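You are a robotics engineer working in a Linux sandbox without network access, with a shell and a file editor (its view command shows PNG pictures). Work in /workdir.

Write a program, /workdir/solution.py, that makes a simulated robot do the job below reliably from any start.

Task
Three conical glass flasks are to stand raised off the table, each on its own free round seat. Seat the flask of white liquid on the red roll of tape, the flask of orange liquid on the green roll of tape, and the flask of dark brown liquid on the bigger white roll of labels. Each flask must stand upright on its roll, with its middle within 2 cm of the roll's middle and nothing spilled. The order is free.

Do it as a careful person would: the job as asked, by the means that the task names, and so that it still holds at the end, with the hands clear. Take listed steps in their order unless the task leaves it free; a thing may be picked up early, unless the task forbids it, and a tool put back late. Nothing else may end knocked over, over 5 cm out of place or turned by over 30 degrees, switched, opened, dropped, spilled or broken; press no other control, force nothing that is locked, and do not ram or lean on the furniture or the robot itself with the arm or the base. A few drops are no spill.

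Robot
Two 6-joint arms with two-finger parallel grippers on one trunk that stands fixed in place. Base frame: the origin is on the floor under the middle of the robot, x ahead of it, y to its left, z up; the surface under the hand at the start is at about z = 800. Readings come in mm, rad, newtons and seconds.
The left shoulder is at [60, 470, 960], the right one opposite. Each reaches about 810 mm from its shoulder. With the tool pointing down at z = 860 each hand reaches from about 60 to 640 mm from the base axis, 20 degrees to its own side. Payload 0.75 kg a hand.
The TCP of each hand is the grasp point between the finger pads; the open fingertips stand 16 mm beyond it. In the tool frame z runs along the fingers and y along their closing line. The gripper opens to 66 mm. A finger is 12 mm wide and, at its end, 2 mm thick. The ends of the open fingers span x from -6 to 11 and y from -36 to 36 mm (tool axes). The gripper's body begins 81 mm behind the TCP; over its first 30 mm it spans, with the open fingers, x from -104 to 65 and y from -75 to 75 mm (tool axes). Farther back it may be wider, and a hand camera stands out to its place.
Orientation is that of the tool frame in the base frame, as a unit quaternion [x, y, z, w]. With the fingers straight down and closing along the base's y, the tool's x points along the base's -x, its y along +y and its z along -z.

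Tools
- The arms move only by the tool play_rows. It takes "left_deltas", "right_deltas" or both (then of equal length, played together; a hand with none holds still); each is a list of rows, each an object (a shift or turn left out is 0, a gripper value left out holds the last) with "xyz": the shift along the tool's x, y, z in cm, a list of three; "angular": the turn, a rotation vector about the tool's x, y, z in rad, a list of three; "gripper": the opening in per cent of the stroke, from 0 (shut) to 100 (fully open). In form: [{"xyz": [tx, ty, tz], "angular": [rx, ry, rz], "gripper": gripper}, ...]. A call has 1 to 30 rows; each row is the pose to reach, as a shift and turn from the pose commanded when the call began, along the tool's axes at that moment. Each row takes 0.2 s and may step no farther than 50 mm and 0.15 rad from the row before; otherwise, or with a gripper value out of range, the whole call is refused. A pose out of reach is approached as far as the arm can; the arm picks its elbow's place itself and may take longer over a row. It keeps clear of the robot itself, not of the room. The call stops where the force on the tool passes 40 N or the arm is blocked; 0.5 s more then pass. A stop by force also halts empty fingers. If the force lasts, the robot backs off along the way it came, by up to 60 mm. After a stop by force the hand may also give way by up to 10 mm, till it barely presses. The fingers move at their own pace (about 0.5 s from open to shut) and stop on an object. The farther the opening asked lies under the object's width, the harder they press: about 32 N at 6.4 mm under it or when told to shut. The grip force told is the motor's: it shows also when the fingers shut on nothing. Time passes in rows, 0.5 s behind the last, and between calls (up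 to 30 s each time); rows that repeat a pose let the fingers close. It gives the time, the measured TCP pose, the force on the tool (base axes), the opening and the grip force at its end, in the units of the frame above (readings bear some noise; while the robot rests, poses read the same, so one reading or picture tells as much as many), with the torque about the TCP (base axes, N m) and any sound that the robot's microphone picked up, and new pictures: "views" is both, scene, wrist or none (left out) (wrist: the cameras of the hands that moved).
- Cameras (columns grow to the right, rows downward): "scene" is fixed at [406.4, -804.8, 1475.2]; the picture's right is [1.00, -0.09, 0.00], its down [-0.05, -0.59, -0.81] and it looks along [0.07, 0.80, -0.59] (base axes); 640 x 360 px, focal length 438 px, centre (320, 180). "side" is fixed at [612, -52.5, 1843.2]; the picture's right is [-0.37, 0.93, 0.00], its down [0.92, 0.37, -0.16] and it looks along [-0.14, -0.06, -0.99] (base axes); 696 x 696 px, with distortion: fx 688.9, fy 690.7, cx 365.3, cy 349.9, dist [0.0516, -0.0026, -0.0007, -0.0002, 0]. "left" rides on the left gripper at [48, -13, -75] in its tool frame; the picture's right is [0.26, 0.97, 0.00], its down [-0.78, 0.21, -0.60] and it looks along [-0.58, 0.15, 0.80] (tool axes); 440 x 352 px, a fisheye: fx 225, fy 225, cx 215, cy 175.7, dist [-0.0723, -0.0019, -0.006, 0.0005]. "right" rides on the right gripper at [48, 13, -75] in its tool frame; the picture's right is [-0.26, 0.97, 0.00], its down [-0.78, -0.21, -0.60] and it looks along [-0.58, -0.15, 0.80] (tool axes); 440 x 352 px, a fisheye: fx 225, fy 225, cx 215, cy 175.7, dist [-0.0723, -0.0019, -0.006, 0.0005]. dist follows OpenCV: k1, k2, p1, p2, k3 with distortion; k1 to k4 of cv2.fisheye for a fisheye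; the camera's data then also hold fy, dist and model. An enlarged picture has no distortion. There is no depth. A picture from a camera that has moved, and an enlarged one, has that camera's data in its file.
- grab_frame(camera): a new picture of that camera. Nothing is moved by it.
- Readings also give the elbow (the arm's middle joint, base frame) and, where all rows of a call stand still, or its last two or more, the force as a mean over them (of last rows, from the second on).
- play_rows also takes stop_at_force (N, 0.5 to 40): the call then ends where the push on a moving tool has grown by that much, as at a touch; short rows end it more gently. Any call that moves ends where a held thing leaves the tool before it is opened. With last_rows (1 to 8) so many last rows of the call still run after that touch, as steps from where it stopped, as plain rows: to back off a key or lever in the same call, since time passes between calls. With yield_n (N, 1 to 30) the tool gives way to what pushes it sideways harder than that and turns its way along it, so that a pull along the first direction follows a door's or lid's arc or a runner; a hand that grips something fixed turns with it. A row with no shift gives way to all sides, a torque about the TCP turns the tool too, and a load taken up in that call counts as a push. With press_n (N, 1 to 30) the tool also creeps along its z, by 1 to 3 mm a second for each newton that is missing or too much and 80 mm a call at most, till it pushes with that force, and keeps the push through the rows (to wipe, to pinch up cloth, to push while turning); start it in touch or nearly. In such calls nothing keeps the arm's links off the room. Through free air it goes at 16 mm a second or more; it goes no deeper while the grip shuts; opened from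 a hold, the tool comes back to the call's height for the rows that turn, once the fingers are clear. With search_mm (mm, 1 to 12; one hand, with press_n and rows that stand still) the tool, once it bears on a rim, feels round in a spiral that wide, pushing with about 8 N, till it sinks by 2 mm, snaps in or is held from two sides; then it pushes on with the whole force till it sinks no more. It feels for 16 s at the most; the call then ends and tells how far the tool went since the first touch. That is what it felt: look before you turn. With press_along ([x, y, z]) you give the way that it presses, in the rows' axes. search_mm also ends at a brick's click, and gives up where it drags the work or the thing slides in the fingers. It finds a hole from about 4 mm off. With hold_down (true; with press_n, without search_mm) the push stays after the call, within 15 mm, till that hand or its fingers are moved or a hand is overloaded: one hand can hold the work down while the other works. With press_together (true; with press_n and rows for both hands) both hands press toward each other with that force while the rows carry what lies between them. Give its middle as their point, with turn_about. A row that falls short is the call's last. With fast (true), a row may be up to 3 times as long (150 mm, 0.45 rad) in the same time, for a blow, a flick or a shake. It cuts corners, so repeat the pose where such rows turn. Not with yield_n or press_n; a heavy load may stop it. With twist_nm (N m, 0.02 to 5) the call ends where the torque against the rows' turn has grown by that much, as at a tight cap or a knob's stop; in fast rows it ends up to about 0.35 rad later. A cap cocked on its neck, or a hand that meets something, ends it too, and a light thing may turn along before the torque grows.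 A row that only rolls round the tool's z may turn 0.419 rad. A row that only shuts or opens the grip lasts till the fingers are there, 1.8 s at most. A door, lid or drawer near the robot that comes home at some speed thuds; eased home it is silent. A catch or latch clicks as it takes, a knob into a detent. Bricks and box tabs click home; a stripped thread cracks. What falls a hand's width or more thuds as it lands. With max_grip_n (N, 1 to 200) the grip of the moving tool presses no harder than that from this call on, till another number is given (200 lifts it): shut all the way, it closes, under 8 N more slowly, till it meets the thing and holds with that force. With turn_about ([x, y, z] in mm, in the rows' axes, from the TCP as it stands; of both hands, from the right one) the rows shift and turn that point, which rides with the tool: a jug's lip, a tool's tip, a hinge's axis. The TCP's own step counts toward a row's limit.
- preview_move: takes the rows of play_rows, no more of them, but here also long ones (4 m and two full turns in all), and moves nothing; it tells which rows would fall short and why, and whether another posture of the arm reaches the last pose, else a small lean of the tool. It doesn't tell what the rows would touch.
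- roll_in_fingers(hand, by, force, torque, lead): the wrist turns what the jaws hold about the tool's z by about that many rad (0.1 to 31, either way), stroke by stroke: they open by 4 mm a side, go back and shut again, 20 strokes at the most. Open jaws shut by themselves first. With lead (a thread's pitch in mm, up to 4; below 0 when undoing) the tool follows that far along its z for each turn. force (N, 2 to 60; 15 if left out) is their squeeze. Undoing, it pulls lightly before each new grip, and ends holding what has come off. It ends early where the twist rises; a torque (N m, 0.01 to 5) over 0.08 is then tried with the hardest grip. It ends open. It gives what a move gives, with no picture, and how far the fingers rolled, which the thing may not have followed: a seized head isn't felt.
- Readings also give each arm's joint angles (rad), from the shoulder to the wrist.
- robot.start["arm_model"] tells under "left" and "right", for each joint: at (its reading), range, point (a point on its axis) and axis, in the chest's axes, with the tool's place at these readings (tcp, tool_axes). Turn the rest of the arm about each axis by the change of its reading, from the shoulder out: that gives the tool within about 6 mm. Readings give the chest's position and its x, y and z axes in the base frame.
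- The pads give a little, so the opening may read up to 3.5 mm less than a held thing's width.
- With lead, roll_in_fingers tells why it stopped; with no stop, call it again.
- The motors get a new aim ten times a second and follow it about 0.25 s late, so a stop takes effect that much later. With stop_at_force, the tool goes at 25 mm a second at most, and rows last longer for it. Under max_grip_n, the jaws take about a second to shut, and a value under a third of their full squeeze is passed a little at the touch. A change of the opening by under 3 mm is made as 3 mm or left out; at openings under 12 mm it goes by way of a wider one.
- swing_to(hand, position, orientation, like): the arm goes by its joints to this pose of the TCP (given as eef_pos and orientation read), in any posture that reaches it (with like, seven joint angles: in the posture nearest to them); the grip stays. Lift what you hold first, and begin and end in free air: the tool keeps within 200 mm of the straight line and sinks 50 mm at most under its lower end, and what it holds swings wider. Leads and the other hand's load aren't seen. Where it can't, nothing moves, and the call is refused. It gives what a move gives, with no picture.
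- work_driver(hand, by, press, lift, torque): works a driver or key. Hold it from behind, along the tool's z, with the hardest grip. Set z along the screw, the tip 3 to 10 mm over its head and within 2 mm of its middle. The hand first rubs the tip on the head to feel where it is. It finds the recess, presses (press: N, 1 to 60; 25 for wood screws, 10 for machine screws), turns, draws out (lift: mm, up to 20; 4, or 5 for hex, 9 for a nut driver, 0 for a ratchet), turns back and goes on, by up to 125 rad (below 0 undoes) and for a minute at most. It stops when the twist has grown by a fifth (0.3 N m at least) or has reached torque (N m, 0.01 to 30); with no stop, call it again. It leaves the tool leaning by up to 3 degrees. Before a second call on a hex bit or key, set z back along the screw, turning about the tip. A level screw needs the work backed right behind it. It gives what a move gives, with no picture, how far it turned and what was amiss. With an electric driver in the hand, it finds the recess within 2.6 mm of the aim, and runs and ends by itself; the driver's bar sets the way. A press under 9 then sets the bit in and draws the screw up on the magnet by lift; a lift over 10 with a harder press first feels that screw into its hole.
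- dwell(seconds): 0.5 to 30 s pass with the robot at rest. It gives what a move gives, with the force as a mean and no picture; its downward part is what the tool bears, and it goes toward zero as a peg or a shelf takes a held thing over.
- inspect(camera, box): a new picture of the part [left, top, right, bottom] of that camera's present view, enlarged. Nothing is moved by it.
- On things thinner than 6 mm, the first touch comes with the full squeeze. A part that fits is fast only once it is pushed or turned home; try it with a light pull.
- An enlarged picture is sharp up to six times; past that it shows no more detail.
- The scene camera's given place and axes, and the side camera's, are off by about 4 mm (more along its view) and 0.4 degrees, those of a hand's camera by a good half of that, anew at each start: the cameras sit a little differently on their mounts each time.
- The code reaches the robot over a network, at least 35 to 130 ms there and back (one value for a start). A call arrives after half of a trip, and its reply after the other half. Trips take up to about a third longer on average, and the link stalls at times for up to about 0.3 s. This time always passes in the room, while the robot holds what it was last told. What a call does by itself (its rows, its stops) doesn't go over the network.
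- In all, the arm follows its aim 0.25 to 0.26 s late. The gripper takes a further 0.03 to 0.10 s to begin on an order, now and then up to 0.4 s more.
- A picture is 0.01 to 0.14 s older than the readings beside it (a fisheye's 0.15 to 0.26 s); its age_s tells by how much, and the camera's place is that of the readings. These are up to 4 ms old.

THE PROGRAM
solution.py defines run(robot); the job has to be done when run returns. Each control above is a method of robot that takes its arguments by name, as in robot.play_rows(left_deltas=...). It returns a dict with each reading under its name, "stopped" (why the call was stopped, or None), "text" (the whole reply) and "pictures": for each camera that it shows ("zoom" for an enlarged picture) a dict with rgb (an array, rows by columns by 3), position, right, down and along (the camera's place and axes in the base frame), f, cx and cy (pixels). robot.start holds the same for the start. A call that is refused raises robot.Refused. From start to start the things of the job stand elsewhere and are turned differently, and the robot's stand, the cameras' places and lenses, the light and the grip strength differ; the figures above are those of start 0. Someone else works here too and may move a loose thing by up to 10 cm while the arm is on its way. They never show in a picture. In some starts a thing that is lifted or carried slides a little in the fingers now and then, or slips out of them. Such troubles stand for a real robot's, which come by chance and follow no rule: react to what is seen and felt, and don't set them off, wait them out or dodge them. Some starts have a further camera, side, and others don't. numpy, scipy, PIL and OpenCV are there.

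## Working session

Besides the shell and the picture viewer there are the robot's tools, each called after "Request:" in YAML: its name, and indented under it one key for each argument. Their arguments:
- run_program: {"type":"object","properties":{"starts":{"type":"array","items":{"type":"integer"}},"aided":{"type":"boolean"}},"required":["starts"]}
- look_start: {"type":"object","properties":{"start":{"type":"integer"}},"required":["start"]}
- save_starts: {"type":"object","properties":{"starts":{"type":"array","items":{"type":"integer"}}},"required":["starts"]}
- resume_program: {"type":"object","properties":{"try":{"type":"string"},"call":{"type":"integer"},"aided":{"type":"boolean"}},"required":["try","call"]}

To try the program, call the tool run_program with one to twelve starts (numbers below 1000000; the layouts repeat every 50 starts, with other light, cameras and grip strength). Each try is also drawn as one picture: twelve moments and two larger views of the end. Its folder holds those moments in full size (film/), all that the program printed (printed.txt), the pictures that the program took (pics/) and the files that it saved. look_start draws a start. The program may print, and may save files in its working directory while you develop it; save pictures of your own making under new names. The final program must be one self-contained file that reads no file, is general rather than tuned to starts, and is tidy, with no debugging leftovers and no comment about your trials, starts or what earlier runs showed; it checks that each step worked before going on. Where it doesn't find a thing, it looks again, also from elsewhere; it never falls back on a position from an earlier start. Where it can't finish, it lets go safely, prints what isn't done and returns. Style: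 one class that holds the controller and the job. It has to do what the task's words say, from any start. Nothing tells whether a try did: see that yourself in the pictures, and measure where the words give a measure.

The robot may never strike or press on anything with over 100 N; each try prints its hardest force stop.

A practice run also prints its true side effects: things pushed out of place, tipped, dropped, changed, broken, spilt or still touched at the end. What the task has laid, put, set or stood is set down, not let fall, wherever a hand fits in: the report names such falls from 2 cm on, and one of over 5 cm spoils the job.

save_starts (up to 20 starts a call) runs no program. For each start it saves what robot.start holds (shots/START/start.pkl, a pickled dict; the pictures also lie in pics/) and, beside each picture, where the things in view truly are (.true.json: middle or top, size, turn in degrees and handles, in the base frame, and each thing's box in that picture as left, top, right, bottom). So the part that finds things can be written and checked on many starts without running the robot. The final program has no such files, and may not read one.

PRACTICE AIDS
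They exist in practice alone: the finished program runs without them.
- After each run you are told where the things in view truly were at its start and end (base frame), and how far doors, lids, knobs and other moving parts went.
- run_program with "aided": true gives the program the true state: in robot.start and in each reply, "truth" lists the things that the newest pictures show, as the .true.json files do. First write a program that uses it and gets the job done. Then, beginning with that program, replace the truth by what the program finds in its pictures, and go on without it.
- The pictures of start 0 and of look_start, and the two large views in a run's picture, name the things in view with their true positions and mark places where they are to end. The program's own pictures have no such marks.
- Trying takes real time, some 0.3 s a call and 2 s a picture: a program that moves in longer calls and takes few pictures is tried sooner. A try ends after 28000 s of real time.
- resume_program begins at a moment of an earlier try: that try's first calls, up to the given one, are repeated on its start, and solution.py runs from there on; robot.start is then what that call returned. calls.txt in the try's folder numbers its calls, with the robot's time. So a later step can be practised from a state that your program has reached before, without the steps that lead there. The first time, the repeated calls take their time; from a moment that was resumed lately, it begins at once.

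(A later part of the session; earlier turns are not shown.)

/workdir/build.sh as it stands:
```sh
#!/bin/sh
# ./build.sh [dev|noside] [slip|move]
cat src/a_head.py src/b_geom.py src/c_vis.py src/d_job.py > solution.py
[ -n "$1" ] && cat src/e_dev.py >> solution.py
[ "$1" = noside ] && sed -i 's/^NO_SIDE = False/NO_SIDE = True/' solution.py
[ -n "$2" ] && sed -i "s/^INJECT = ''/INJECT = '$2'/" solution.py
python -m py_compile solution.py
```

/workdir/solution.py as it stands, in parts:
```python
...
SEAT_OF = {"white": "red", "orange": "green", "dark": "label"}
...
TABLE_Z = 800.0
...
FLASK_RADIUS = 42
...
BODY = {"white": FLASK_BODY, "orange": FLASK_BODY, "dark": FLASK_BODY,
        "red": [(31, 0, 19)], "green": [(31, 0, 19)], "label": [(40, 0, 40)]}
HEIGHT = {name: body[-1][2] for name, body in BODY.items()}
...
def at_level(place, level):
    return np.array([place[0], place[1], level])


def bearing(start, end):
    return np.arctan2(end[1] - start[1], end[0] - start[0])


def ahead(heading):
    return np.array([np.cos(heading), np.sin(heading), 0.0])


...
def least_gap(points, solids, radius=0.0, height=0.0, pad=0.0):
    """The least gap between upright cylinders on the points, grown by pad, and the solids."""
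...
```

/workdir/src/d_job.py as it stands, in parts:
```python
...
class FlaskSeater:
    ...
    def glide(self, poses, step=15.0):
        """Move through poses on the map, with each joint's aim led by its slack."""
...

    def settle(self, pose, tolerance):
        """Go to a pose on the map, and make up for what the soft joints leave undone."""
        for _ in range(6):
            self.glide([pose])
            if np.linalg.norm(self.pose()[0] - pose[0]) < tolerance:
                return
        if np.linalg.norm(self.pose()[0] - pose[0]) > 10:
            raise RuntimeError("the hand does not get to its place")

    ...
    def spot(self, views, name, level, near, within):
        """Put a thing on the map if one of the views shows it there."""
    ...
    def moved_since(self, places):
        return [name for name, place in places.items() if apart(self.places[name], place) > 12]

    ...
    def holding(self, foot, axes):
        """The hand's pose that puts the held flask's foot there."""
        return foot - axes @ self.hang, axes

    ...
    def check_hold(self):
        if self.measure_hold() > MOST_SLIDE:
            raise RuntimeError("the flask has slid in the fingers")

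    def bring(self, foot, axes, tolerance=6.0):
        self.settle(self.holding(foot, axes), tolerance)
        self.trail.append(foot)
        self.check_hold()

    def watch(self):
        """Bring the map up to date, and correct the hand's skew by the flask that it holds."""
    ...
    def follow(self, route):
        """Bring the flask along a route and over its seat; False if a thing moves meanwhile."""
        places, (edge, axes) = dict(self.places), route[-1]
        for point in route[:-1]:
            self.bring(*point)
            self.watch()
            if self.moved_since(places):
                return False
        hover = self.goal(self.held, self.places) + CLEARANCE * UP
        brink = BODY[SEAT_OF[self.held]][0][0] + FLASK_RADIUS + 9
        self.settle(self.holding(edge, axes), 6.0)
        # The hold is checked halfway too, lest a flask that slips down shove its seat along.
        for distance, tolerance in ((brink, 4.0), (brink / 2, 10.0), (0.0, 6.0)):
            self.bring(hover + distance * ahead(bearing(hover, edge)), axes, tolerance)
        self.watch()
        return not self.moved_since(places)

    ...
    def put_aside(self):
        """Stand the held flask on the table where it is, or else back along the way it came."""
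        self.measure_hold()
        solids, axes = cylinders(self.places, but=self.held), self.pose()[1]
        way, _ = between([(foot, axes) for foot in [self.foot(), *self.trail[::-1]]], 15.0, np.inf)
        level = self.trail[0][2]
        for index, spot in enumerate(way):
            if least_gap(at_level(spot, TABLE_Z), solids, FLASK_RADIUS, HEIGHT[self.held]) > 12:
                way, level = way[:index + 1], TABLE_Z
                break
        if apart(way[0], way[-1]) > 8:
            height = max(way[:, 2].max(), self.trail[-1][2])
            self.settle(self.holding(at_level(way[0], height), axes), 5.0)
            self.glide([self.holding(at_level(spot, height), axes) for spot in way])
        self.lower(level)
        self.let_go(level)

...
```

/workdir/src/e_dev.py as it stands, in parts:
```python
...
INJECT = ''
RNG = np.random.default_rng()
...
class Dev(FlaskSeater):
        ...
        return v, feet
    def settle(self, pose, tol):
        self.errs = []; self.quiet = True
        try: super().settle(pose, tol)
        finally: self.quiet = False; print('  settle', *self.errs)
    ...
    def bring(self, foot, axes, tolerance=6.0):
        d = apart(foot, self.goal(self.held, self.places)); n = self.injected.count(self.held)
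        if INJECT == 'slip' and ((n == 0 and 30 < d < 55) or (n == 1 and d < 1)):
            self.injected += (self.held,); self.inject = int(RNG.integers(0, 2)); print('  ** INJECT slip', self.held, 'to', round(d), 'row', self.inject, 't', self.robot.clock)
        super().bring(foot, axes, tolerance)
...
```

```bash
cd /workdir && grep -n -A22 "INJECT slip orange to 41" runs/018_start21/detail.txt | cut -c1-260; echo; grep -n -A16 "INJECT slip dark to 46" runs/018_start17/detail.txt | cut -c1-260; echo; grep -n -B32 -A12 "STOP 410" runs/018_start9/detail.txt | cut -c1-260
```

```text
46:  ** INJECT slip orange to 41 row 1 t 69.6
47-  ** MOVED green [642.  -86.  799.5] -> [657.  -98.  799.5] tilt 0 t 71.2 tcp [576.5 -40.1 949.7] dist 170 held orange
48-  settle [-2.7 -1.5  3.9]
49-  ** SLID orange [-32.9   0.9  10.1] t 71.2
50-  hold w 32.8 neck [-30.1   0.7  11.2]  slid 34.5 foot [600.4 -68.6 805.3] t 71.2 zerr 3.3 tilt 2
51-Setback of the right hand: the flask has slid in the fingers
52-  hold w 32.8 neck [-30.2   0.7  11.1]  slid 0.1 foot [601.2 -68.6 805.3] t 72.3 zerr 3.3 tilt 2
53-  settle [ 1.2  0.4 -1.7]
54-  ** MOVED green [658.  -98.  799.5] -> [ 709.  -132.   799.5] tilt 0 t 75.5 tcp [610.3 -64.6 980.5] dist 190 held orange
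55-  ** STOP 75.5 stopped in row 7 (right hand): the held thing left the tool; the commanded pose is now the measured one [('stopped in row 7 (right hand)', 'the held thing left the tool; the commanded pose is now the measured one')]
56-Setback of the right hand: stopped in row 7 (right hand): the held thing left the tool; the commanded pose is now the measured one
57-  glide [ 1.9 -1.7 18. ]
58-MAP white[472  96 800]e[ 2 -4] orange[605 -57 800]e[ 1 -3] dark[ 472 -203  800]e[ 2 -3] red[650  39 800]e[ 1 -3] green[ 710 -136  800]e[ 1 -4] label[ 629 -208  800]e[ 1 -3]
59-PLAN orange right pitch 30 head 19 t 85.5 cpu 0.3
60-  look 15 rot [ 1.1  0.8 -0.7] shift [ 1.7  5.8 10. ] dark:2 orange:1 red:2 white:1
61-  settle [0.7 0.4 0.4]
62-  look 6 rot [ 2.   1.2 -0.2] shift [-1.6  0.5  1.6] dark:0 green:1 orange:1 red:1 white:2
63-  settle [ 1.5 -4.6 -2.4]
64-  look 4 rot [ 2.2  1.2 -0.1] shift [-3.9  1.3  1.7] green:1 orange:1 red:1
65-  settle [-1.2  1.8 -2.2]
66-  look 4 rot [ 2.   1.1 -0.1] shift [-2.9 -0.5  2.5] orange:0
67-  hold w 32.0 neck [ 1.6 -0.2 -0.7]  slid 0.9 foot [606.6 -56.  800.6] t 100.5 zerr -0.4 tilt 0
68-  settle [ -0.7  -1.5 -15. ] [ -0.6   0.6 -10.8] [0.5 0.9 4.6]

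210:  ** INJECT slip dark to 46 row 0 t 284.4
211-  settle [ 0.5 -1.   7.4]
212-Setback of the right hand: the fingers do not hold the neck
213-  glide [-0.1  3.3  0.5]
214-MAP white[583 150 819]e[-3  4] orange[539  63 819]e[-3  4] dark[ 519 -285  800]e[-131 -151] red[583 148 800]e[-3  4] green[539  66 800]e[-5  6] label[ 533 -255  800]e[-2  5]
215-PLAN dark right pitch 30 head -14 t 298.0 cpu 1.8
216-  look 15 rot [2.5 0.6 0.5] shift [ 0.3  6.9 -3.1] label:0
217-Setback of the right hand: the flask of dark brown liquid is not where it was
218-MAP white[583 150 819]e[-3  4] orange[539  63 819]e[-3  4] dark[ 519 -285  800]e[-131 -151] red[583 148 800]e[-3  4] green[539  66 800]e[-5  6] label[ 533 -255  800]e[-2  5]
219-PLAN dark right pitch 30 head -14 t 309.1 cpu 1.8
220-  look 15 rot [1.  0.8 4.8] shift [ 3.3  6.3 -2.8] dark:2 label:2
221-  settle [-2.   1.3 -2.3]
222-  look 6 rot [0.7 1.5 4.6] shift [-1.2  4.4 -3. ] label:0
223-Setback of the right hand: the flask of dark brown liquid is not where it was
224-  glide [ 0.6 -0.3  2.8]
225-MAP white[583 150 819]e[-3  4] orange[539  63 819]e[-3  4] dark[ 519 -284  800]e[-131 -150] red[583 148 800]e[-3  4] green[539  66 800]e[-5  6] label[ 533 -255  800]e[-2  5]
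226-PLAN dark right pitch 30 head -14 t 325.2 cpu 1.7

265-  ** INJECT slip dark to 0 row 1 t 361.9
266-  settle [-0.6  2.3  8.3] [-0.7  2.   8. ] [0.4 2.5 7.8] [0.5 2.5 7.7] [0.3 0.9 7.4] [0.3 0.7 7.3]
267-  ** SLID dark [-20.5  -1.4  20.4] t 367.2
268-  hold w 32.9 neck [-19.9  -1.5  15. ]  slid 29.0 foot [ 658.7 -223.2  835.4] t 367.2 zerr -6.6 tilt 3
269-Setback of the right hand: the flask has slid in the fingers
270-  hold w 32.9 neck [-18.8  -1.1  12.4]  slid 2.9 foot [ 657.  -223.2  837.6] t 368.4 zerr -4.4 tilt 3
271-  settle [  0.9  -8.7 -13.3] [ 0.6 -1.1 -3.1]
272-  glide [ -0.2   2.  -24.1]
273-  down [ 6.1 -1.1 -1.8 -2.1] xy [-4.8 96.1]
274-  glide [ 1.  -0.9 -0.2]
275-MAP white[581 279 819]e[-2 -9] orange[665  62 819]e[-2 -9] dark[ 634 -131  800]e[-0 -8] red[583 283 800]e[-3 -8] green[661  63 800]e[ 1 -7] label[ 649 -224  800]e[-0 -8]
276-PLAN dark right pitch 30 head 1 t 385.6 cpu 0.1
277-  look 15 rot [-4.8 -0.5  0.4] shift [  1.2 -11.1   5.6] dark:0 label:0
278-  settle [ 0.1 -0.2 -4.5]
279-  look 6 rot [-5.  -0.9  2.3] shift [ 4.3 -9.   2.4] dark:1 orange:1
280-  settle [ 2.7 -6.5 -0.6] [0.8 1.3 0.1]
281-  look 4 rot [-5.1 -0.8  2.3] shift [  3.6 -10.    1.7] dark:0
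282-  settle [-0.1  0.3  0.7]
283-  look 4 rot [-4.9 -0.4  2.3] shift [-0.1 -8.6  2. ] dark:1
284-  settle [ 0.3  0.5 -0.1]
285-  look 4 rot [-6.7 -0.8  3.8] shift [ 0.4 -6.6  0.6] dark:0
286-  hold w 31.9 neck [ 0.7 -0.9 -1.1]  slid 4.6 foot [ 634.4 -127.7  799.8] t 401.5 zerr -1.2 tilt 1
287-  settle [-0.6 -0.1 -9.5] [0.8 0.1 2.8]
288-  hold w 31.9 neck [ 0.7 -0.9 -1.2]  slid 0.1 foot [ 635.6 -127.2  818.8] t 403.4 zerr -1.2 tilt 0
289-    follow [-0.  -0.4  0. ] missing  rel err [ 0.7  1.6 -1.2] tilt 0
290-  settle [-0.3 -1.  -0.3]
291-  hold w 31.9 neck [ 0.6 -0.7 -1.2]  slid 0.2 foot [ 639.4 -123.   815.6] t 405.4 zerr -1.4 tilt 1
292-    follow [-1.  -0.5  0. ] missing  rel err [ 0.6  1.7 -1.4] tilt 1
293-  settle [-0.  -0.2  0. ]
294-  hold w 31.9 neck [ 0.3 -0.6 -1.3]  slid 0.3 foot [ 645.2 -115.9  815.9] t 407.5 zerr -1.1 tilt 3
295-    follow [-1.8 -0.3  0. ] missing  rel err [ 0.6  3.1 -1.1] tilt 3
296-  settle [-0.9  0.4  2.2]
297:  ** STOP 410.6 stopped in row 2 (right hand): the force on the tool passed its limit at 40 N (the readings are from after the stop); the commanded pose is now the measured one [('stopped in row 2 (right hand)', 'the force on the tool passed its limit at 4
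298-  settle
299-Setback of the right hand: stopped in row 2 (right hand): the force on the tool passed its limit at 40 N (the readings are from after the stop); the commanded pose is now the measured one
300-  hold w 31.9 neck [ 0.3 -0.6 -1.3]  slid 0.1 foot [ 644.2 -125.9  846.9] t 411.6 zerr -1.1 tilt 3
301-  down [14.3  7.4 23.6 21.3 21.3 18.4 16.  13.6  7.8  6.1  0.6  0.  -0.2] xy [-3.6 97.9]
302-  glide [-0.2  2.   9.5]
303-MAP white[581 279 819]e[-2 -9] orange[665  62 819]e[-2 -9] dark[ 644 -127  800]e[ 0 -8] red[583 283 800]e[-3 -8] green[661  63 800]e[ 1 -7] label[ 649 -224  800]e[-0 -8]
304-PLAN dark right pitch 30 head 6 t 431.0 cpu 0.1
305-  look 15 rot [-4.8 -1.1  0.8] shift [ -0.6 -12.8   2.6] dark:0 label:0
306-  settle [-3.1  0.5 -7.2]
307-  look 6 rot [-5.  -1.7  2.6] shift [  2.9 -10.2   1.4] dark:1 orange:1
308-  settle [2.  1.3 4.8]
309-  look 4 rot [-5.  -1.4  2.7] shift [  0.5 -10.2   2.1] dark:0
```

```bash
cd /workdir && cat > show_log.py <<'E'
import sys,pickle,cv2,numpy as np
run,t0,t1=sys.argv[1],float(sys.argv[2]),float(sys.argv[3])
L=[e for e in pickle.load(open(f'runs/{run}/log.pkl','rb')) if t0<=e['clock']<=t1]
ims=[]
for e in L[:12]:
    im=e['pic']['rgb'][:,:,::-1].copy()
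    if e['cam']=='side': im=im[170:522,130:570]
    im=cv2.resize(im,(440,352 if e['cam']!='scene' else 248)); im=np.vstack([im,np.zeros((352-len(im),440,3),np.uint8)])
    cv2.putText(im,f"{e['cam']} {e['clock']}",(5,20),0,0.6,(0,255,255),2); ims.append(im)
while len(ims)%3: ims.append(np.zeros_like(ims[0]))
cv2.imwrite('tmp/log.png',np.vstack([np.hstack(ims[i:i+3]) for i in range(0,len(ims),3)]))
E
python3 show_log.py 018_start21 67 86
```

```text
(no output)
```

View /workdir/tmp/log.png

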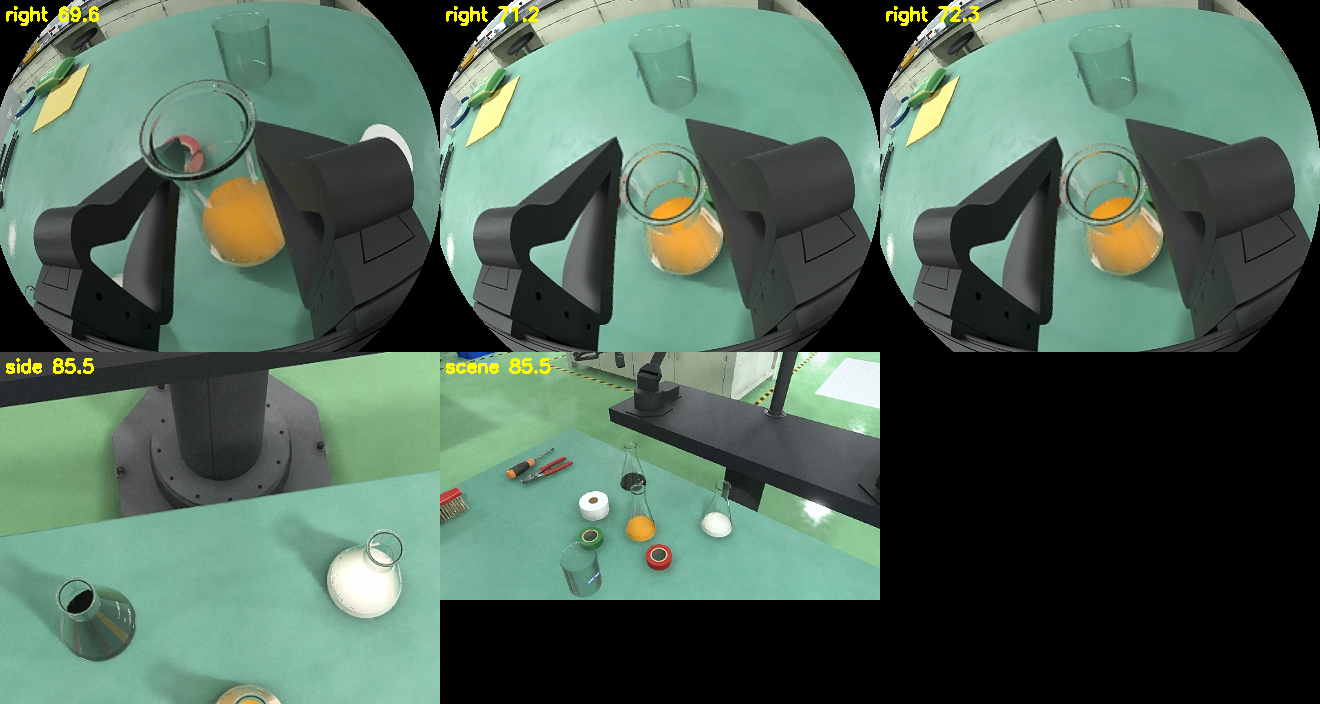

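```bash
cd /workdir && python3 - <<'E'
p='src/d_job.py'; s=open(p).read()
old=s[s.index("        brink = BODY[SEAT_OF"):s.index("        self.watch()\n        return not self.moved_since(places)")]
new='''        brink = BODY[SEAT_OF[self.held]][0][0] + FLASK_RADIUS
        self.settle(self.holding(edge, axes), 6.0)
        # The hold is checked halfway too, lest a flask that slips down shove its seat along.
        for distance, tolerance in ((brink + 9, 4.0), (brink / 2, 10.0), (0.0, 6.0)):
            self.bring(hover + distance * ahead(bearing(hover, edge)), axes, tolerance)
'''
s=s.replace(old,new)
old='''            if least_gap(at_level(spot, TABLE_Z), solids, FLASK_RADIUS, HEIGHT[self.held]) > 12:
'''
new='''            gap = least_gap(at_level(spot, TABLE_Z), solids, FLASK_RADIUS, HEIGHT[self.held])
            if gap > 12 or spot[2] < TABLE_Z + HEIGHT["red"] / 2:
'''
assert old in s
s=s.replace(old,new)
open(p,'w').write(s)
p='src/e_dev.py'; s=open(p).read()
s=s.replace("self.inject = int(RNG.integers(0, 2))","self.inject = 1")
open(p,'w').write(s)
E
./build.sh dev slip; grep -n -A22 "def put_aside" solution.py; grep -n -A18 "def follow" solution.py
```

```text
939:    def put_aside(self):
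940-        """Stand the held flask on the table where it is, or else back along the way it came."""
941-        self.measure_hold()
942-        solids, axes = cylinders(self.places, but=self.held), self.pose()[1]
943-        way, _ = between([(foot, axes) for foot in [self.foot(), *self.trail[::-1]]], 15.0, np.inf)
944-        level = self.trail[0][2]
945-        for index, spot in enumerate(way):
946-            gap = least_gap(at_level(spot, TABLE_Z), solids, FLASK_RADIUS, HEIGHT[self.held])
947-            if gap > 12 or spot[2] < TABLE_Z + HEIGHT["red"] / 2:
948-                way, level = way[:index + 1], TABLE_Z
949-                break
950-        if apart(way[0], way[-1]) > 8:
951-            height = max(way[:, 2].max(), self.trail[-1][2])
952-            self.settle(self.holding(at_level(way[0], height), axes), 5.0)
953-            self.glide([self.holding(at_level(spot, height), axes) for spot in way])
954-        self.lower(level)
955-        self.let_go(level)
956-
957-    def withdraw(self):
958-        self.let_go(TABLE_Z)
959-        if self.reading[self.hand + "_gripper_width"] < NECK_WIDTHS[1] + 10:
960-            raise RuntimeError("the fingers have not opened")
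961-        place, axes = self.pose()
880:    def follow(self, route):
881-        """Bring the flask along a route and over its seat; False if a thing moves meanwhile."""
882-        places, (edge, axes) = dict(self.places), route[-1]
883-        for point in route[:-1]:
884-            self.bring(*point)
885-            self.watch()
886-            if self.moved_since(places):
887-                return False
888-        hover = self.goal(self.held, self.places) + CLEARANCE * UP
889-        brink = BODY[SEAT_OF[self.held]][0][0] + FLASK_RADIUS
890-        self.settle(self.holding(edge, axes), 6.0)
891-        # The hold is checked halfway too, lest a flask that slips down shove its seat along.
892-        for distance, tolerance in ((brink + 9, 4.0), (brink / 2, 10.0), (0.0, 6.0)):
893-            self.bring(hover + distance * ahead(bearing(hover, edge)), axes, tolerance)
894-        self.watch()
895-        return not self.moved_since(places)
896-
897-    def carry(self, flask, pitch):
898-        """Get the flask over its seat, by a new route whenever needed; gives the hand's axes."""
```

Request:
run_program:
  starts: [21,71,1,5,16,29,36,44]
  aided: true

```text
start 21: the program ran to its end; ended at 721 s after 570 calls; force stops 0; side effects: conical flask tipped; spilled 33 ml or g; conical flask was dropped, not set down; something was spilt; picture: runs/019_start21/film.png
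truly, at the start (base frame, mm): conical flask middle [470.0, 100.0, 872.0], turned -180.0 degrees; insulating tape middle [649.0, 42.0, 809.0], turned -93.0 degrees; conical flask middle [470.0, -50.0, 872.0], turned -180.0 degrees; insulating tape middle [642.0, -86.0, 809.0], turned -159.0 degrees; conical flask middle [470.0, -200.0, 872.0], turned -180.0 degrees; label roll middle [628.0, -205.0, 820.0], turned 109.0 degrees
truly, at the end (base frame, mm): conical flask middle [658.0, 49.0, 891.0], turned -175.0 degrees; conical flask middle [648.0, -102.0, 891.0], turned 139.0 degrees; insulating tape middle [646.0, -102.0, 809.0], turned -158.0 degrees; conical flask middle [592.0, -403.0, 836.0], turned -177.0 degrees; label roll middle [628.0, -205.0, 820.0], turned 109.0 degrees; pliers middle [600.0, -478.0, 808.0], turned -5.0 degrees; cross screwdriver middle [600.0, -550.0, 815.0], turned -170.0 degrees; sponge middle [500.0, 840.0, 816.0]
  ** INJECT slip orange to 36 row 1 t 36.4
Setback of the right hand: the fingers do not hold the neck
  ** INJECT slip orange to 0 row 1 t 75.4
  ** MOVED green [642.  -86.  799.5] -> [ 649.  -101.   799.5] tilt 0 t 76.8 tcp [620.9 -58.8 952.8] dist 157 held orange
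  ** SLID orange [-21.6   0.4   9.5] t 79.9
Setback of the right hand: the flask has slid in the fingers
  ** INJECT slip dark to 41 row 1 t 123.6
Setback of the right hand: the fingers do not hold the neck
  ** MAP JUMP dark [ 611.5 -243.7  800. ] -> [ 615.6 -225.2  840. ] err [ 23.6 177.8  76. ] t 182.9
Setback of the right hand: the flask of dark brown liquid has moved
  ** MAP JUMP label [ 642.7 -210.3  800. ] -> [ 629.2 -208.2  800. ] err [ 1.2 -3.2  0. ] t 234.0
Setback of the right hand: the label roll has moved
Setback of the right hand: the flask of dark brown liquid is not where it was
Setback of the right hand: the flask of dark brown liquid is not where it was
Setback of the right hand: the flask of dark brown liquid is not where it was
Setback of the right hand: the flask of dark brown liquid is not where it was
  ** INJECT slip white to 37 row 1 t 450.0
Setback of the left hand: the fingers do not hold the neck
  ** INJECT slip white to 0 row 1 t 528.4
  ** MOVED red [649.   42.  799.5] -> [653.   49.  799.5] tilt 0 t 530.4 tcp [618.   23.6 948.7] dist 153 held white
  ** SLID white [-20.5  -0.6   4.5] t 530.4
Setback of the left hand: the flask has slid in the fingers
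  ** STOP 537.2 stopped in row 11 (left hand): the held thing left the tool; the commanded pose is now the measured one [('stopped in row 11 (left hand)', 'the held thing left the tool; the commanded pose is now the measured one')]
Setback of the left hand: stopped in row 11 (left hand): the held thing left the tool; the commanded pose is now the measured one
Setback of the right hand: the flask of dark brown liquid is not where it was
Not done: the flask of dark brown liquid is not seated on the label roll.
RESULT white: 5 (est 5) z 19 tilt 0; orange: 2 (est 1) z 19 tilt 0; dark: 201 (est 34) z -36 tilt 94; t 720.6

start 71: the program ran to its end; ended at 424 s after 485 calls; force stops 0; side effects: none; picture: runs/019_start71/film.png
truly, at the start (base frame, mm): conical flask middle [470.0, 100.0, 872.0], turned 180.0 degrees; insulating tape middle [649.0, 42.0, 809.0], turned -93.0 degrees; conical flask middle [470.0, -50.0, 872.0], turned 180.0 degrees; insulating tape middle [642.0, -86.0, 809.0], turned -159.0 degrees; conical flask middle [470.0, -200.0, 872.0], turned 180.0 degrees; label roll middle [628.0, -205.0, 820.0], turned 109.0 degrees; sponge middle [500.0, 840.0, 816.0]; tongs middle [696.0, 665.0, 815.0], turned -175.0 degrees; pliers middle [600.0, -478.0, 808.0], turned -5.0 degrees; magnifying glass middle [730.0, 840.0, 809.0], turned -170.0 degrees
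truly, at the end (base frame, mm): conical flask middle [664.0, 62.0, 891.0], turned 173.0 degrees; insulating tape middle [661.0, 66.0, 809.0], turned -90.0 degrees; conical flask middle [651.0, -104.0, 891.0], turned 144.0 degrees; insulating tape middle [648.0, -103.0, 809.0], turned -153.0 degrees; conical flask middle [629.0, -207.0, 912.0], turned -160.0 degrees; label roll middle [628.0, -205.0, 820.0], turned 109.0 degrees; pliers middle [600.0, -478.0, 808.0], turned -5.0 degrees; cross screwdriver middle [600.0, -550.0, 815.0], turned -170.0 degrees
  ** INJECT slip orange to 37 row 1 t 36.1
Setback of the right hand: the fingers do not hold the neck
  ** INJECT slip orange to 0 row 1 t 75.6
  ** MOVED green [642.  -86.  799.5] -> [ 651.  -100.   800.5] tilt 0 t 77.1 tcp [622.1 -62.3 953.8] dist 157 held orange
  ** SLID orange [-19.9   0.1   8.1] t 77.8
Setback of the right hand: the flask has slid in the fingers
  ** STOP 122.7 stopped in row 1 (right hand): the held thing left the tool; the commanded pose is now the measured one [('stopped in row 1 (right hand)', 'the held thing left the tool; the commanded pose is now the measured one')]
Setback of the right hand: stopped in row 1 (right hand): the held thing left the tool; the commanded pose is now the measured one
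  ** INJECT slip white to 37 row 1 t 201.8
Setback of the left hand: the fingers do not hold the neck
  ** INJECT slip white to 0 row 1 t 239.9
  ** MOVED red [649.   42.  799.5] -> [662.   57.  799.5] tilt 0 t 241.4 tcp [624.4  16.6 955. ] dist 159 held white
  ** SLID white [-20.9  -0.    8.6] t 245.2
Setback of the left hand: the flask has slid in the fingers
  ** INJECT slip dark to 41 row 1 t 329.1
Setback of the right hand: the fingers do not hold the neck
  ** INJECT slip dark to 0 row 1 t 364.8
  ** SLID dark [-13.8  -1.4   5.6] t 366.3
Setback of the right hand: the flask has slid in the fingers
RESULT white: 5 (est 3) z 19 tilt 0; orange: 3 (est 1) z 19 tilt 0; dark: 2 (est 1) z 40 tilt 0; t 424.2

start 1: the program ran to its end; ended at 389 s after 391 calls; force stops 0; side effects: conical flask tipped; spilled 58 ml or g; conical flask was dropped, not set down; something was spilt; picture: runs/019_start1/film.png
truly, at the start (base frame, mm): conical flask middle [420.0, 150.0, 872.0], turned 180.0 degrees; insulating tape middle [470.0, 267.0, 809.0], turned 112.0 degrees; conical flask middle [420.0, 0.0, 872.0], turned 180.0 degrees; insulating tape middle [581.0, 24.0, 809.0], turned -67.0 degrees; conical flask middle [420.0, -150.0, 872.0], turned 180.0 degrees; label roll middle [551.0, -288.0, 820.0], turned -76.0 degrees
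truly, at the end (base frame, mm): conical flask middle [468.0, 293.0, 891.0], turned -148.0 degrees; insulating tape middle [466.0, 293.0, 809.0], turned 116.0 degrees; conical flask middle [593.0, 45.0, 891.0], turned -156.0 degrees; conical flask middle [677.0, -254.0, 830.0], turned 27.0 degrees; label roll middle [551.0, -291.0, 820.0], turned -76.0 degrees; cross screwdriver middle [550.0, -500.0, 815.0], turned -170.0 degrees; pliers middle [550.0, -428.0, 808.0], turned -5.0 degrees
  ** INJECT slip white to 37 row 1 t 36.5
Setback of the left hand: the fingers do not hold the neck
  ** INJECT slip white to 0 row 1 t 76.6
  ** MOVED red [470.  267.  799.5] -> [465.  293.  799.5] tilt 0 t 78.4 tcp [479.  236.9 953.4] dist 157 held white
  ** SLID white [-19.5  -0.3  12.6] t 78.4
Setback of the left hand: the flask has slid in the fingers
  ** INJECT slip orange to 37 row 1 t 170.9
Setback of the left hand: the fingers do not hold the neck
  ** INJECT slip orange to 0 row 1 t 212.6
  ** MOVED green [581.   24.  799.5] -> [590.   42.  799.5] tilt 0 t 214.3 tcp [563.6  -3.9 952.9] dist 157 held orange
  ** SLID orange [-18.9   0.2  10.7] t 217.7
Setback of the left hand: the flask has slid in the fingers
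  ** INJECT slip dark to 41 row 1 t 314.5
Setback of the right hand: the fingers do not hold the neck
Setback of the right hand: the flask of dark brown liquid is not where it was
Setback of the right hand: the flask of dark brown liquid is not where it was
Setback of the right hand: the flask of dark brown liquid is not where it was
Setback of the right hand: the flask of dark brown liquid is not where it was
Setback of the right hand: the flask of dark brown liquid is not where it was
Not done: the flask of dark brown liquid is not seated on the label roll.
RESULT white: 2 (est 4) z 19 tilt 0; orange: 3 (est 3) z 19 tilt 0; dark: 131 (est 28) z -42 tilt 99; t 388.6

start 5: the program ran to its end; ended at 366 s after 366 calls; force stops 0; side effects: conical flask tipped; spilled 58 ml or g; conical flask was dropped, not set down; something was spilt; picture: runs/019_start5/film.png
truly, at the start (base frame, mm): conical flask middle [420.0, 200.0, 872.0], turned 180.0 degrees; insulating tape middle [520.0, 122.0, 809.0], turned 39.0 degrees; conical flask middle [420.0, 50.0, 872.0], turned 180.0 degrees; insulating tape middle [568.0, 33.0, 809.0], turned -179.0 degrees; conical flask middle [420.0, -100.0, 872.0], turned 180.0 degrees; label roll middle [524.0, -74.0, 820.0], turned 101.0 degrees
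truly, at the end (base frame, mm): conical flask middle [519.0, 106.0, 891.0], turned 173.0 degrees; insulating tape middle [520.0, 98.0, 809.0], turned 32.0 degrees; conical flask middle [560.0, 9.0, 891.0], turned 159.0 degrees; conical flask middle [412.0, 42.0, 830.0], turned -58.0 degrees; label roll middle [526.0, -73.0, 820.0], turned 100.0 degrees; cross screwdriver middle [550.0, -450.0, 815.0], turned -170.0 degrees; pliers middle [550.0, -378.0, 808.0], turned -5.0 degrees
  ** INJECT slip orange to 36 row 1 t 38.8
Setback of the left hand: the fingers do not hold the neck
  ** SLID orange [ 7.  -0.4  3. ] t 68.8
  ** INJECT slip orange to 0 row 1 t 81.5
  ** MOVED green [568.   33.  799.5] -> [561.   11.  799.5] tilt 0 t 83.1 tcp [563.1  55.6 948.4] dist 151 held orange
  ** SLID orange [-12.7   0.5   7.4] t 83.1
Setback of the left hand: the flask has slid in the fingers
  ** INJECT slip white to 36 row 1 t 172.5
Setback of the left hand: the fingers do not hold the neck
  ** INJECT slip white to 0 row 1 t 211.6
  ** MOVED red [520.  122.  799.5] -> [517.   94.  799.5] tilt 0 t 213.3 tcp [507.5 141.6 957.2] dist 159 held white
  ** SLID white [-16.5   0.2   5.4] t 213.3
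Setback of the left hand: the flask has slid in the fingers
  ** INJECT slip dark to 41 row 1 t 313.1
  ** MOVED white [515.  94. 819.] -> [519. 106. 819.] tilt 0 t 314.8 tcp [ 433.2 -133.9  979.3] dist 290 held dark
Setback of the left hand: the fingers do not hold the neck
Not done: the flask of dark brown liquid is not seated on the label roll.
RESULT white: 8 (est 11) z 19 tilt 0; orange: 4 (est 3) z 19 tilt 0; dark: 162 (est 45) z -42 tilt 99; t 366.1

start 16: the program ran to its end; ended at 377 s after 337 calls; force stops 0; side effects: conical flask tipped; spilled 19 ml or g; conical flask was dropped, not set down; something was spilt; picture: runs/019_start16/film.png
truly, at the start (base frame, mm): conical flask middle [420.0, 100.0, 872.0], turned 180.0 degrees; insulating tape middle [544.0, 30.0, 809.0], turned 91.0 degrees; conical flask middle [420.0, -50.0, 872.0], turned 180.0 degrees; insulating tape middle [551.0, -70.0, 809.0], turned -45.0 degrees; conical flask middle [420.0, -200.0, 872.0], turned 180.0 degrees; label roll middle [590.0, -345.0, 820.0], turned -88.0 degrees; pliers middle [550.0, -478.0, 808.0], turned -5.0 degrees; cross screwdriver middle [550.0, -550.0, 815.0], turned -170.0 degrees
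truly, at the end (base frame, mm): conical flask middle [569.0, 123.0, 872.0], turned 162.0 degrees; insulating tape middle [535.0, 8.0, 809.0], turned 97.0 degrees; conical flask middle [564.0, -59.0, 891.0], turned -178.0 degrees; conical flask middle [725.0, -259.0, 830.0], turned 67.0 degrees; label roll middle [590.0, -345.0, 820.0], turned -88.0 degrees; pliers middle [550.0, -478.0, 808.0], turned -5.0 degrees; cross screwdriver middle [550.0, -550.0, 815.0], turned -170.0 degrees; sponge middle [450.0, 840.0, 816.0]; tongs middle [646.0, 665.0, 815.0], turned -175.0 degrees
  ** INJECT slip dark to 41 row 1 t 37.5
Setback of the right hand: the fingers do not hold the neck
  ** INJECT slip orange to 36 row 1 t 83.9
Setback of the left hand: the fingers do not hold the neck
  ** INJECT slip white to 36 row 1 t 129.1
Setback of the right hand: the fingers do not hold the neck
  ** INJECT slip orange to 0 row 1 t 176.9
  ** MOVED green [551.  -70.  799.5] -> [565.  -61.  799.5] tilt 0 t 178.6 tcp [516.9 -82.  962.1] dist 167 held orange
  ** SLID orange [-20.7   0.5   5.3] t 179.5
Setback of the left hand: the flask has slid in the fingers
  ** SLID orange [ 8.5 -3.4  1.1] t 226.2
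  ** INJECT slip white to 0 row 1 t 284.5
  ** MOVED red [544.   30.  799.5] -> [538.    8.  799.5] tilt 0 t 286.1 tcp [558.5  75.5 955.5] dist 163 held white
  ** SLID white [-19.7   0.1  -0.1] t 286.9
Setback of the left hand: the flask has slid in the fingers
Setback of the right hand: the flask of dark brown liquid is not where it was
Setback of the right hand: the flask of dark brown liquid is not where it was
Setback of the right hand: the flask of dark brown liquid is not where it was
Setback of the right hand: the flask of dark brown liquid is not where it was
Setback of the right hand: the flask of dark brown liquid is not where it was
Not done: the flask of white liquid is not seated on the red tape.
Not done: the flask of dark brown liquid is not seated on the label roll.
RESULT white: 120 (est 120) z 0 tilt 0; orange: 5 (est 2) z 19 tilt 0; dark: 160 (est 34) z -42 tilt 99; t 376.7

start 29: the program ran to its end; ended at 395 s after 453 calls; force stops 0; side effects: none; picture: runs/019_start29/film.png
truly, at the start (base frame, mm): conical flask middle [420.0, 150.0, 872.0], turned 180.0 degrees; insulating tape middle [664.0, 161.0, 809.0], turned -35.0 degrees; conical flask middle [420.0, 0.0, 872.0], turned 180.0 degrees; insulating tape middle [539.0, 93.0, 809.0], turned 27.0 degrees; conical flask middle [420.0, -150.0, 872.0], turned 180.0 degrees; label roll middle [608.0, -130.0, 820.0], turned 23.0 degrees
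truly, at the end (base frame, mm): conical flask middle [662.0, 144.0, 891.0], turned 132.0 degrees; insulating tape middle [661.0, 147.0, 809.0], turned -37.0 degrees; conical flask middle [543.0, 123.0, 891.0], turned -146.0 degrees; insulating tape middle [545.0, 120.0, 809.0], turned 19.0 degrees; conical flask middle [611.0, -131.0, 912.0], turned -147.0 degrees; label roll middle [608.0, -130.0, 820.0], turned 23.0 degrees; cross screwdriver middle [550.0, -500.0, 815.0], turned -170.0 degrees; pliers middle [550.0, -428.0, 808.0], turned -5.0 degrees
  ** INJECT slip white to 37 row 1 t 37.9
Setback of the left hand: the fingers do not hold the neck
  ** INJECT slip white to 0 row 1 t 75.5
  ** MOVED red [664.  161.  799.5] -> [663.  145.  799.5] tilt 0 t 77.1 tcp [676.3 209.8 959.8] dist 168 held white
  ** SLID white [-19.5  -0.3  12.6] t 77.1
Setback of the left hand: the flask has slid in the fingers
  ** SLID white [ 4.3 -3.3 -5. ] t 115.0
  ** INJECT slip orange to 36 row 1 t 167.8
Setback of the left hand: the fingers do not hold the neck
  ** INJECT slip orange to 0 row 1 t 207.5
  ** MOVED green [539.   93.  799.5] -> [543.  121.  799.5] tilt 0 t 209.1 tcp [540.7  71.  959.5] dist 162 held orange
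  ** SLID orange [-18.4   0.5   5.4] t 212.9
Setback of the left hand: the flask has slid in the fingers
  ** INJECT slip dark to 41 row 1 t 297.8
Setback of the right hand: the fingers do not hold the neck
  ** INJECT slip dark to 0 row 1 t 334.0
  ** SLID dark [-16.   -0.4   8.8] t 335.5
Setback of the right hand: the flask has slid in the fingers
RESULT white: 3 (est 2) z 19 tilt 0; orange: 4 (est 1) z 19 tilt 0; dark: 3 (est 4) z 40 tilt 0; t 394.5

start 36: the program ran to its end; ended at 527 s after 478 calls; force stops 0; side effects: conical flask tipped; spilled 58 ml or g; conical flask was dropped, not set down; something was spilt; picture: runs/019_start36/film.png
truly, at the start (base frame, mm): conical flask middle [420.0, 150.0, 872.0], turned 180.0 degrees; insulating tape middle [598.0, 193.0, 809.0], turned -108.0 degrees; conical flask middle [420.0, 0.0, 872.0], turned 180.0 degrees; insulating tape middle [584.0, 56.0, 809.0], turned 144.0 degrees; conical flask middle [420.0, -150.0, 872.0], turned 180.0 degrees; label roll middle [531.0, -62.0, 820.0], turned 0.0 degrees
truly, at the end (base frame, mm): conical flask middle [601.0, 166.0, 891.0], turned 164.0 degrees; conical flask middle [567.0, 29.0, 880.0], turned -133.0 degrees; insulating tape middle [609.0, 93.0, 809.0], turned 159.0 degrees; conical flask middle [487.0, -251.0, 830.0], turned -169.0 degrees; label roll middle [528.0, -67.0, 820.0], turned 0.0 degrees; cross screwdriver middle [550.0, -500.0, 815.0], turned -170.0 degrees; pliers middle [550.0, -428.0, 808.0], turned -5.0 degrees; sponge middle [450.0, 890.0, 816.0]
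4.   56.  799.5] -> [595.   48.  800.5] tilt 0 t 238.5 tcp [559.3  66.9 961. ] dist 164 held orange
  ** MOVED green [595.   48.  800.5] -> [602.   53.  799.5] tilt 0 t 239.5 tcp [590.   51.2 968.1] dist 168 held orange
  ** STOP 239.5 stopped in row 1 (right hand): the held thing left the tool; the commanded pose is now the measured one [('stopped in row 1 (right hand)', 'the held thing left the tool; the commanded pose is now the measured one')]
Setback of the right hand: stopped in row 1 (right hand): the held thing left the tool; the commanded pose is now the measured one
Setback of the right hand: the flask of orange liquid is not where it was
Setback of the right hand: the flask of orange liquid is not where it was
  ** MOVED orange [555.  -6. 808.] -> [579.  17. 809.] tilt 23 t 303.5 tcp [537.1 -18.1 960. ] dist 154 held None
  ** MOVED green [602.   53.  799.5] -> [609.   89.  799.5] tilt 0 t 303.5 tcp [537.1 -18.1 960. ] dist 187 held None
Setback of the right hand: the hand does not get to its place
  ** MOVED orange [577.  18. 809.] -> [564.  29. 808.] tilt 18 t 310.6 tcp [578.6   3.1 951.7] dist 143 held None
  ** MOVED orange [565.  28. 808.] -> [581.  18. 809.] tilt 23 t 328.6 tcp [537.2  74.1 939.2] dist 142 held None
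  ** MOVED orange [581.  18. 809.] -> [591.   7. 809.] tilt 32 t 329.9 tcp [573.4  65.4 925.7] dist 126 held None
Setback of the left hand: the flask of orange liquid is not where it was
  ** MOVED orange [591.   4. 808.] -> [568.  28. 808.] tilt 18 t 333.6 tcp [583.1  54.1 912.1] dist 116 held None
  ** SLID dark [6.5 0.3 5.8] t 354.7
  ** INJECT slip dark to 41 row 1 t 363.6
Setback of the left hand: the fingers do not hold the neck
  ** MAP JUMP white [588.3 147.7 819. ] -> [601.1 164.7 819. ] err [ 0.1 -1.3  0. ] t 423.9
  ** MAP JUMP dark [ 497.2 -100.7  800. ] -> [510.9 -94.1 800. ] err [ 23.9 156.9  42. ] t 423.9
Setback of the left hand: the flask of white liquid has moved
  ** MOVED orange [569.  27. 808.] -> [585.  18. 809.] tilt 23 t 481.1 tcp [543.   70.5 945.3] dist 146 held None
Setback of the left hand: the flask of orange liquid is not where it was
  ** MOVED orange [585.  18. 809.] -> [566.  30. 808.] tilt 18 t 483.8 tcp [583.7  64.1 930.4] dist 130 held None
Not done: the flask of orange liquid is not seated on the green tape.
Not done: the flask of dark brown liquid is not seated on the label roll.
RESULT white: 3 (est 1) z 19 tilt 0; orange: 77 (est 57) z 8 tilt 18; dark: 189 (est 29) z -42 tilt 99; t 526.9

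start 44: the program ran to its end; ended at 320 s after 325 calls; force stops 0; side effects: conical flask tipped; spilled 18 ml or g; conical flask was dropped, not set down; something was spilt; picture: runs/019_start44/film.png
truly, at the start (base frame, mm): conical flask middle [420.0, 50.0, 872.0], turned -180.0 degrees; insulating tape middle [555.0, 153.0, 809.0], turned -111.0 degrees; conical flask middle [420.0, -100.0, 872.0], turned -180.0 degrees; insulating tape middle [613.0, -4.0, 809.0], turned 57.0 degrees; conical flask middle [420.0, -250.0, 872.0], turned -180.0 degrees; label roll middle [706.0, -251.0, 820.0], turned -133.0 degrees; pliers middle [550.0, -528.0, 808.0], turned -5.0 degrees
truly, at the end (base frame, mm): conical flask middle [556.0, 176.0, 891.0], turned -149.0 degrees; conical flask middle [635.0, 14.0, 891.0], turned -165.0 degrees; insulating tape middle [637.0, 12.0, 809.0], turned 52.0 degrees; conical flask middle [576.0, -80.0, 830.0], turned -124.0 degrees; label roll middle [706.0, -251.0, 820.0], turned -133.0 degrees; pliers middle [550.0, -528.0, 808.0], turned -5.0 degrees; cross screwdriver middle [550.0, -600.0, 815.0], turned -170.0 degrees; sponge middle [450.0, 790.0, 816.0]; tongs middle [645.0, 615.0, 815.0], turned -175.0 degrees
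  ** INJECT slip white to 36 row 1 t 38.1
  ** INJECT slip white to 0 row 1 t 39.7
  ** MOVED red [555.  153.  799.5] -> [559.  171.  799.5] tilt 0 t 41.2 tcp [548.2 125.6 949.3] dist 152 held white
  ** SLID white [-18.6   0.1   9.8] t 42.0
Setback of the left hand: the flask has slid in the fingers
  ** INJECT slip orange to 37 row 1 t 133.8
  ** MOVED green [613.   -4.  799.5] -> [632.    8.  800.5] tilt 0 t 135.3 tcp [547.3 -37.7 944.2] dist 162 held orange
  ** SLID orange [-32.3   0.5  16.7] t 135.3
Setback of the left hand: the flask has slid in the fingers
  ** INJECT slip orange to 0 row 1 t 175.9
  ** SLID orange [-16.6   0.1   7.6] t 178.5
Setback of the left hand: the flask has slid in the fingers
  ** INJECT slip dark to 41 row 1 t 269.0
Setback of the right hand: the fingers do not hold the neck
Not done: the flask of dark brown liquid is not seated on the label roll.
RESULT white: 3 (est 4) z 19 tilt 0; orange: 3 (est 2) z 19 tilt 0; dark: 215 (est 41) z -42 tilt 99; t 320.0
```

```bash
cd /workdir && python3 - <<'E'
p='src/d_job.py'; s=open(p).read()
old='''    def settle(self, pose, tolerance):
        """Go to a pose on the map, and make up for what the soft joints leave undone."""
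        for _ in range(6):
            self.glide([pose])
'''
new='''    def settle(self, pose, tolerance, check=None):
        """Go to a pose on the map, and make up for what the soft joints leave undone."""
        for _ in range(6):
            self.glide([pose])
            if check:
                check()
'''
assert old in s; s=s.replace(old,new)
old='''        self.settle(self.holding(foot, axes), tolerance)
        self.trail.append(foot)
        self.check_hold()
'''
new='''        self.settle(self.holding(foot, axes), tolerance, self.check_hold)
        self.trail.append(foot)
'''
assert old in s; s=s.replace(old,new)
open(p,'w').write(s)
p='src/e_dev.py'; s=open(p).read()
s=s.replace("def settle(self, pose, tol):","def settle(self, pose, tol, check=None):").replace("super().settle(pose, tol)","super().settle(pose, tol, check)")
old=s[s.index("        if INJECT == 'slip' and"):s.index("            self.injected += (self.held,); self.inject")]
s=s.replace(old,"        if INJECT == 'slip' and n == 0 and d < 1:\n")
open(p,'w').write(s)
E
./build.sh dev slip; diff src_v2/d_job.py src/d_job.py; grep -n -B1 -A3 "INJECT == 'slip'" solution.py
```

```text
81c81
<     def settle(self, pose, tolerance):
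---
>     def settle(self, pose, tolerance, check=None):
84a85,86
>             if check:
>                 check()
360c362
<         self.settle(self.holding(foot, axes), tolerance)
---
>         self.settle(self.holding(foot, axes), tolerance, self.check_hold)
362d363
<         self.check_hold()
383c384
<         brink = BODY[SEAT_OF[self.held]][0][0] + FLASK_RADIUS + 9
---
>         brink = BODY[SEAT_OF[self.held]][0][0] + FLASK_RADIUS
385,386c386,388
<         self.bring(hover + brink * ahead(bearing(hover, edge)), axes, 4.0)
<         self.bring(hover, axes)
---
>         # The hold is checked halfway too, lest a flask that slips down shove its seat along.
>         for distance, tolerance in ((brink + 9, 4.0), (brink / 2, 10.0), (0.0, 6.0)):
>             self.bring(hover + distance * ahead(bearing(hover, edge)), axes, tolerance)
439c441,442
<             if least_gap(at_level(spot, TABLE_Z), solids, FLASK_RADIUS, HEIGHT[self.held]) > 12:
---
>             gap = least_gap(at_level(spot, TABLE_Z), solids, FLASK_RADIUS, HEIGHT[self.held])
>             if gap > 12 or spot[2] < TABLE_Z + HEIGHT["red"] / 2:
1144-        d = apart(foot, self.goal(self.held, self.places)); n = self.injected.count(self.held)
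1145:        if INJECT == 'slip' and n == 0 and d < 1:
1146-            self.injected += (self.held,); self.inject = 1; print('  ** INJECT slip', self.held, 'to', round(d), 'row', self.inject, 't', self.robot.clock)
1147-        super().bring(foot, axes, tolerance)
1148-    def watch(self):
```

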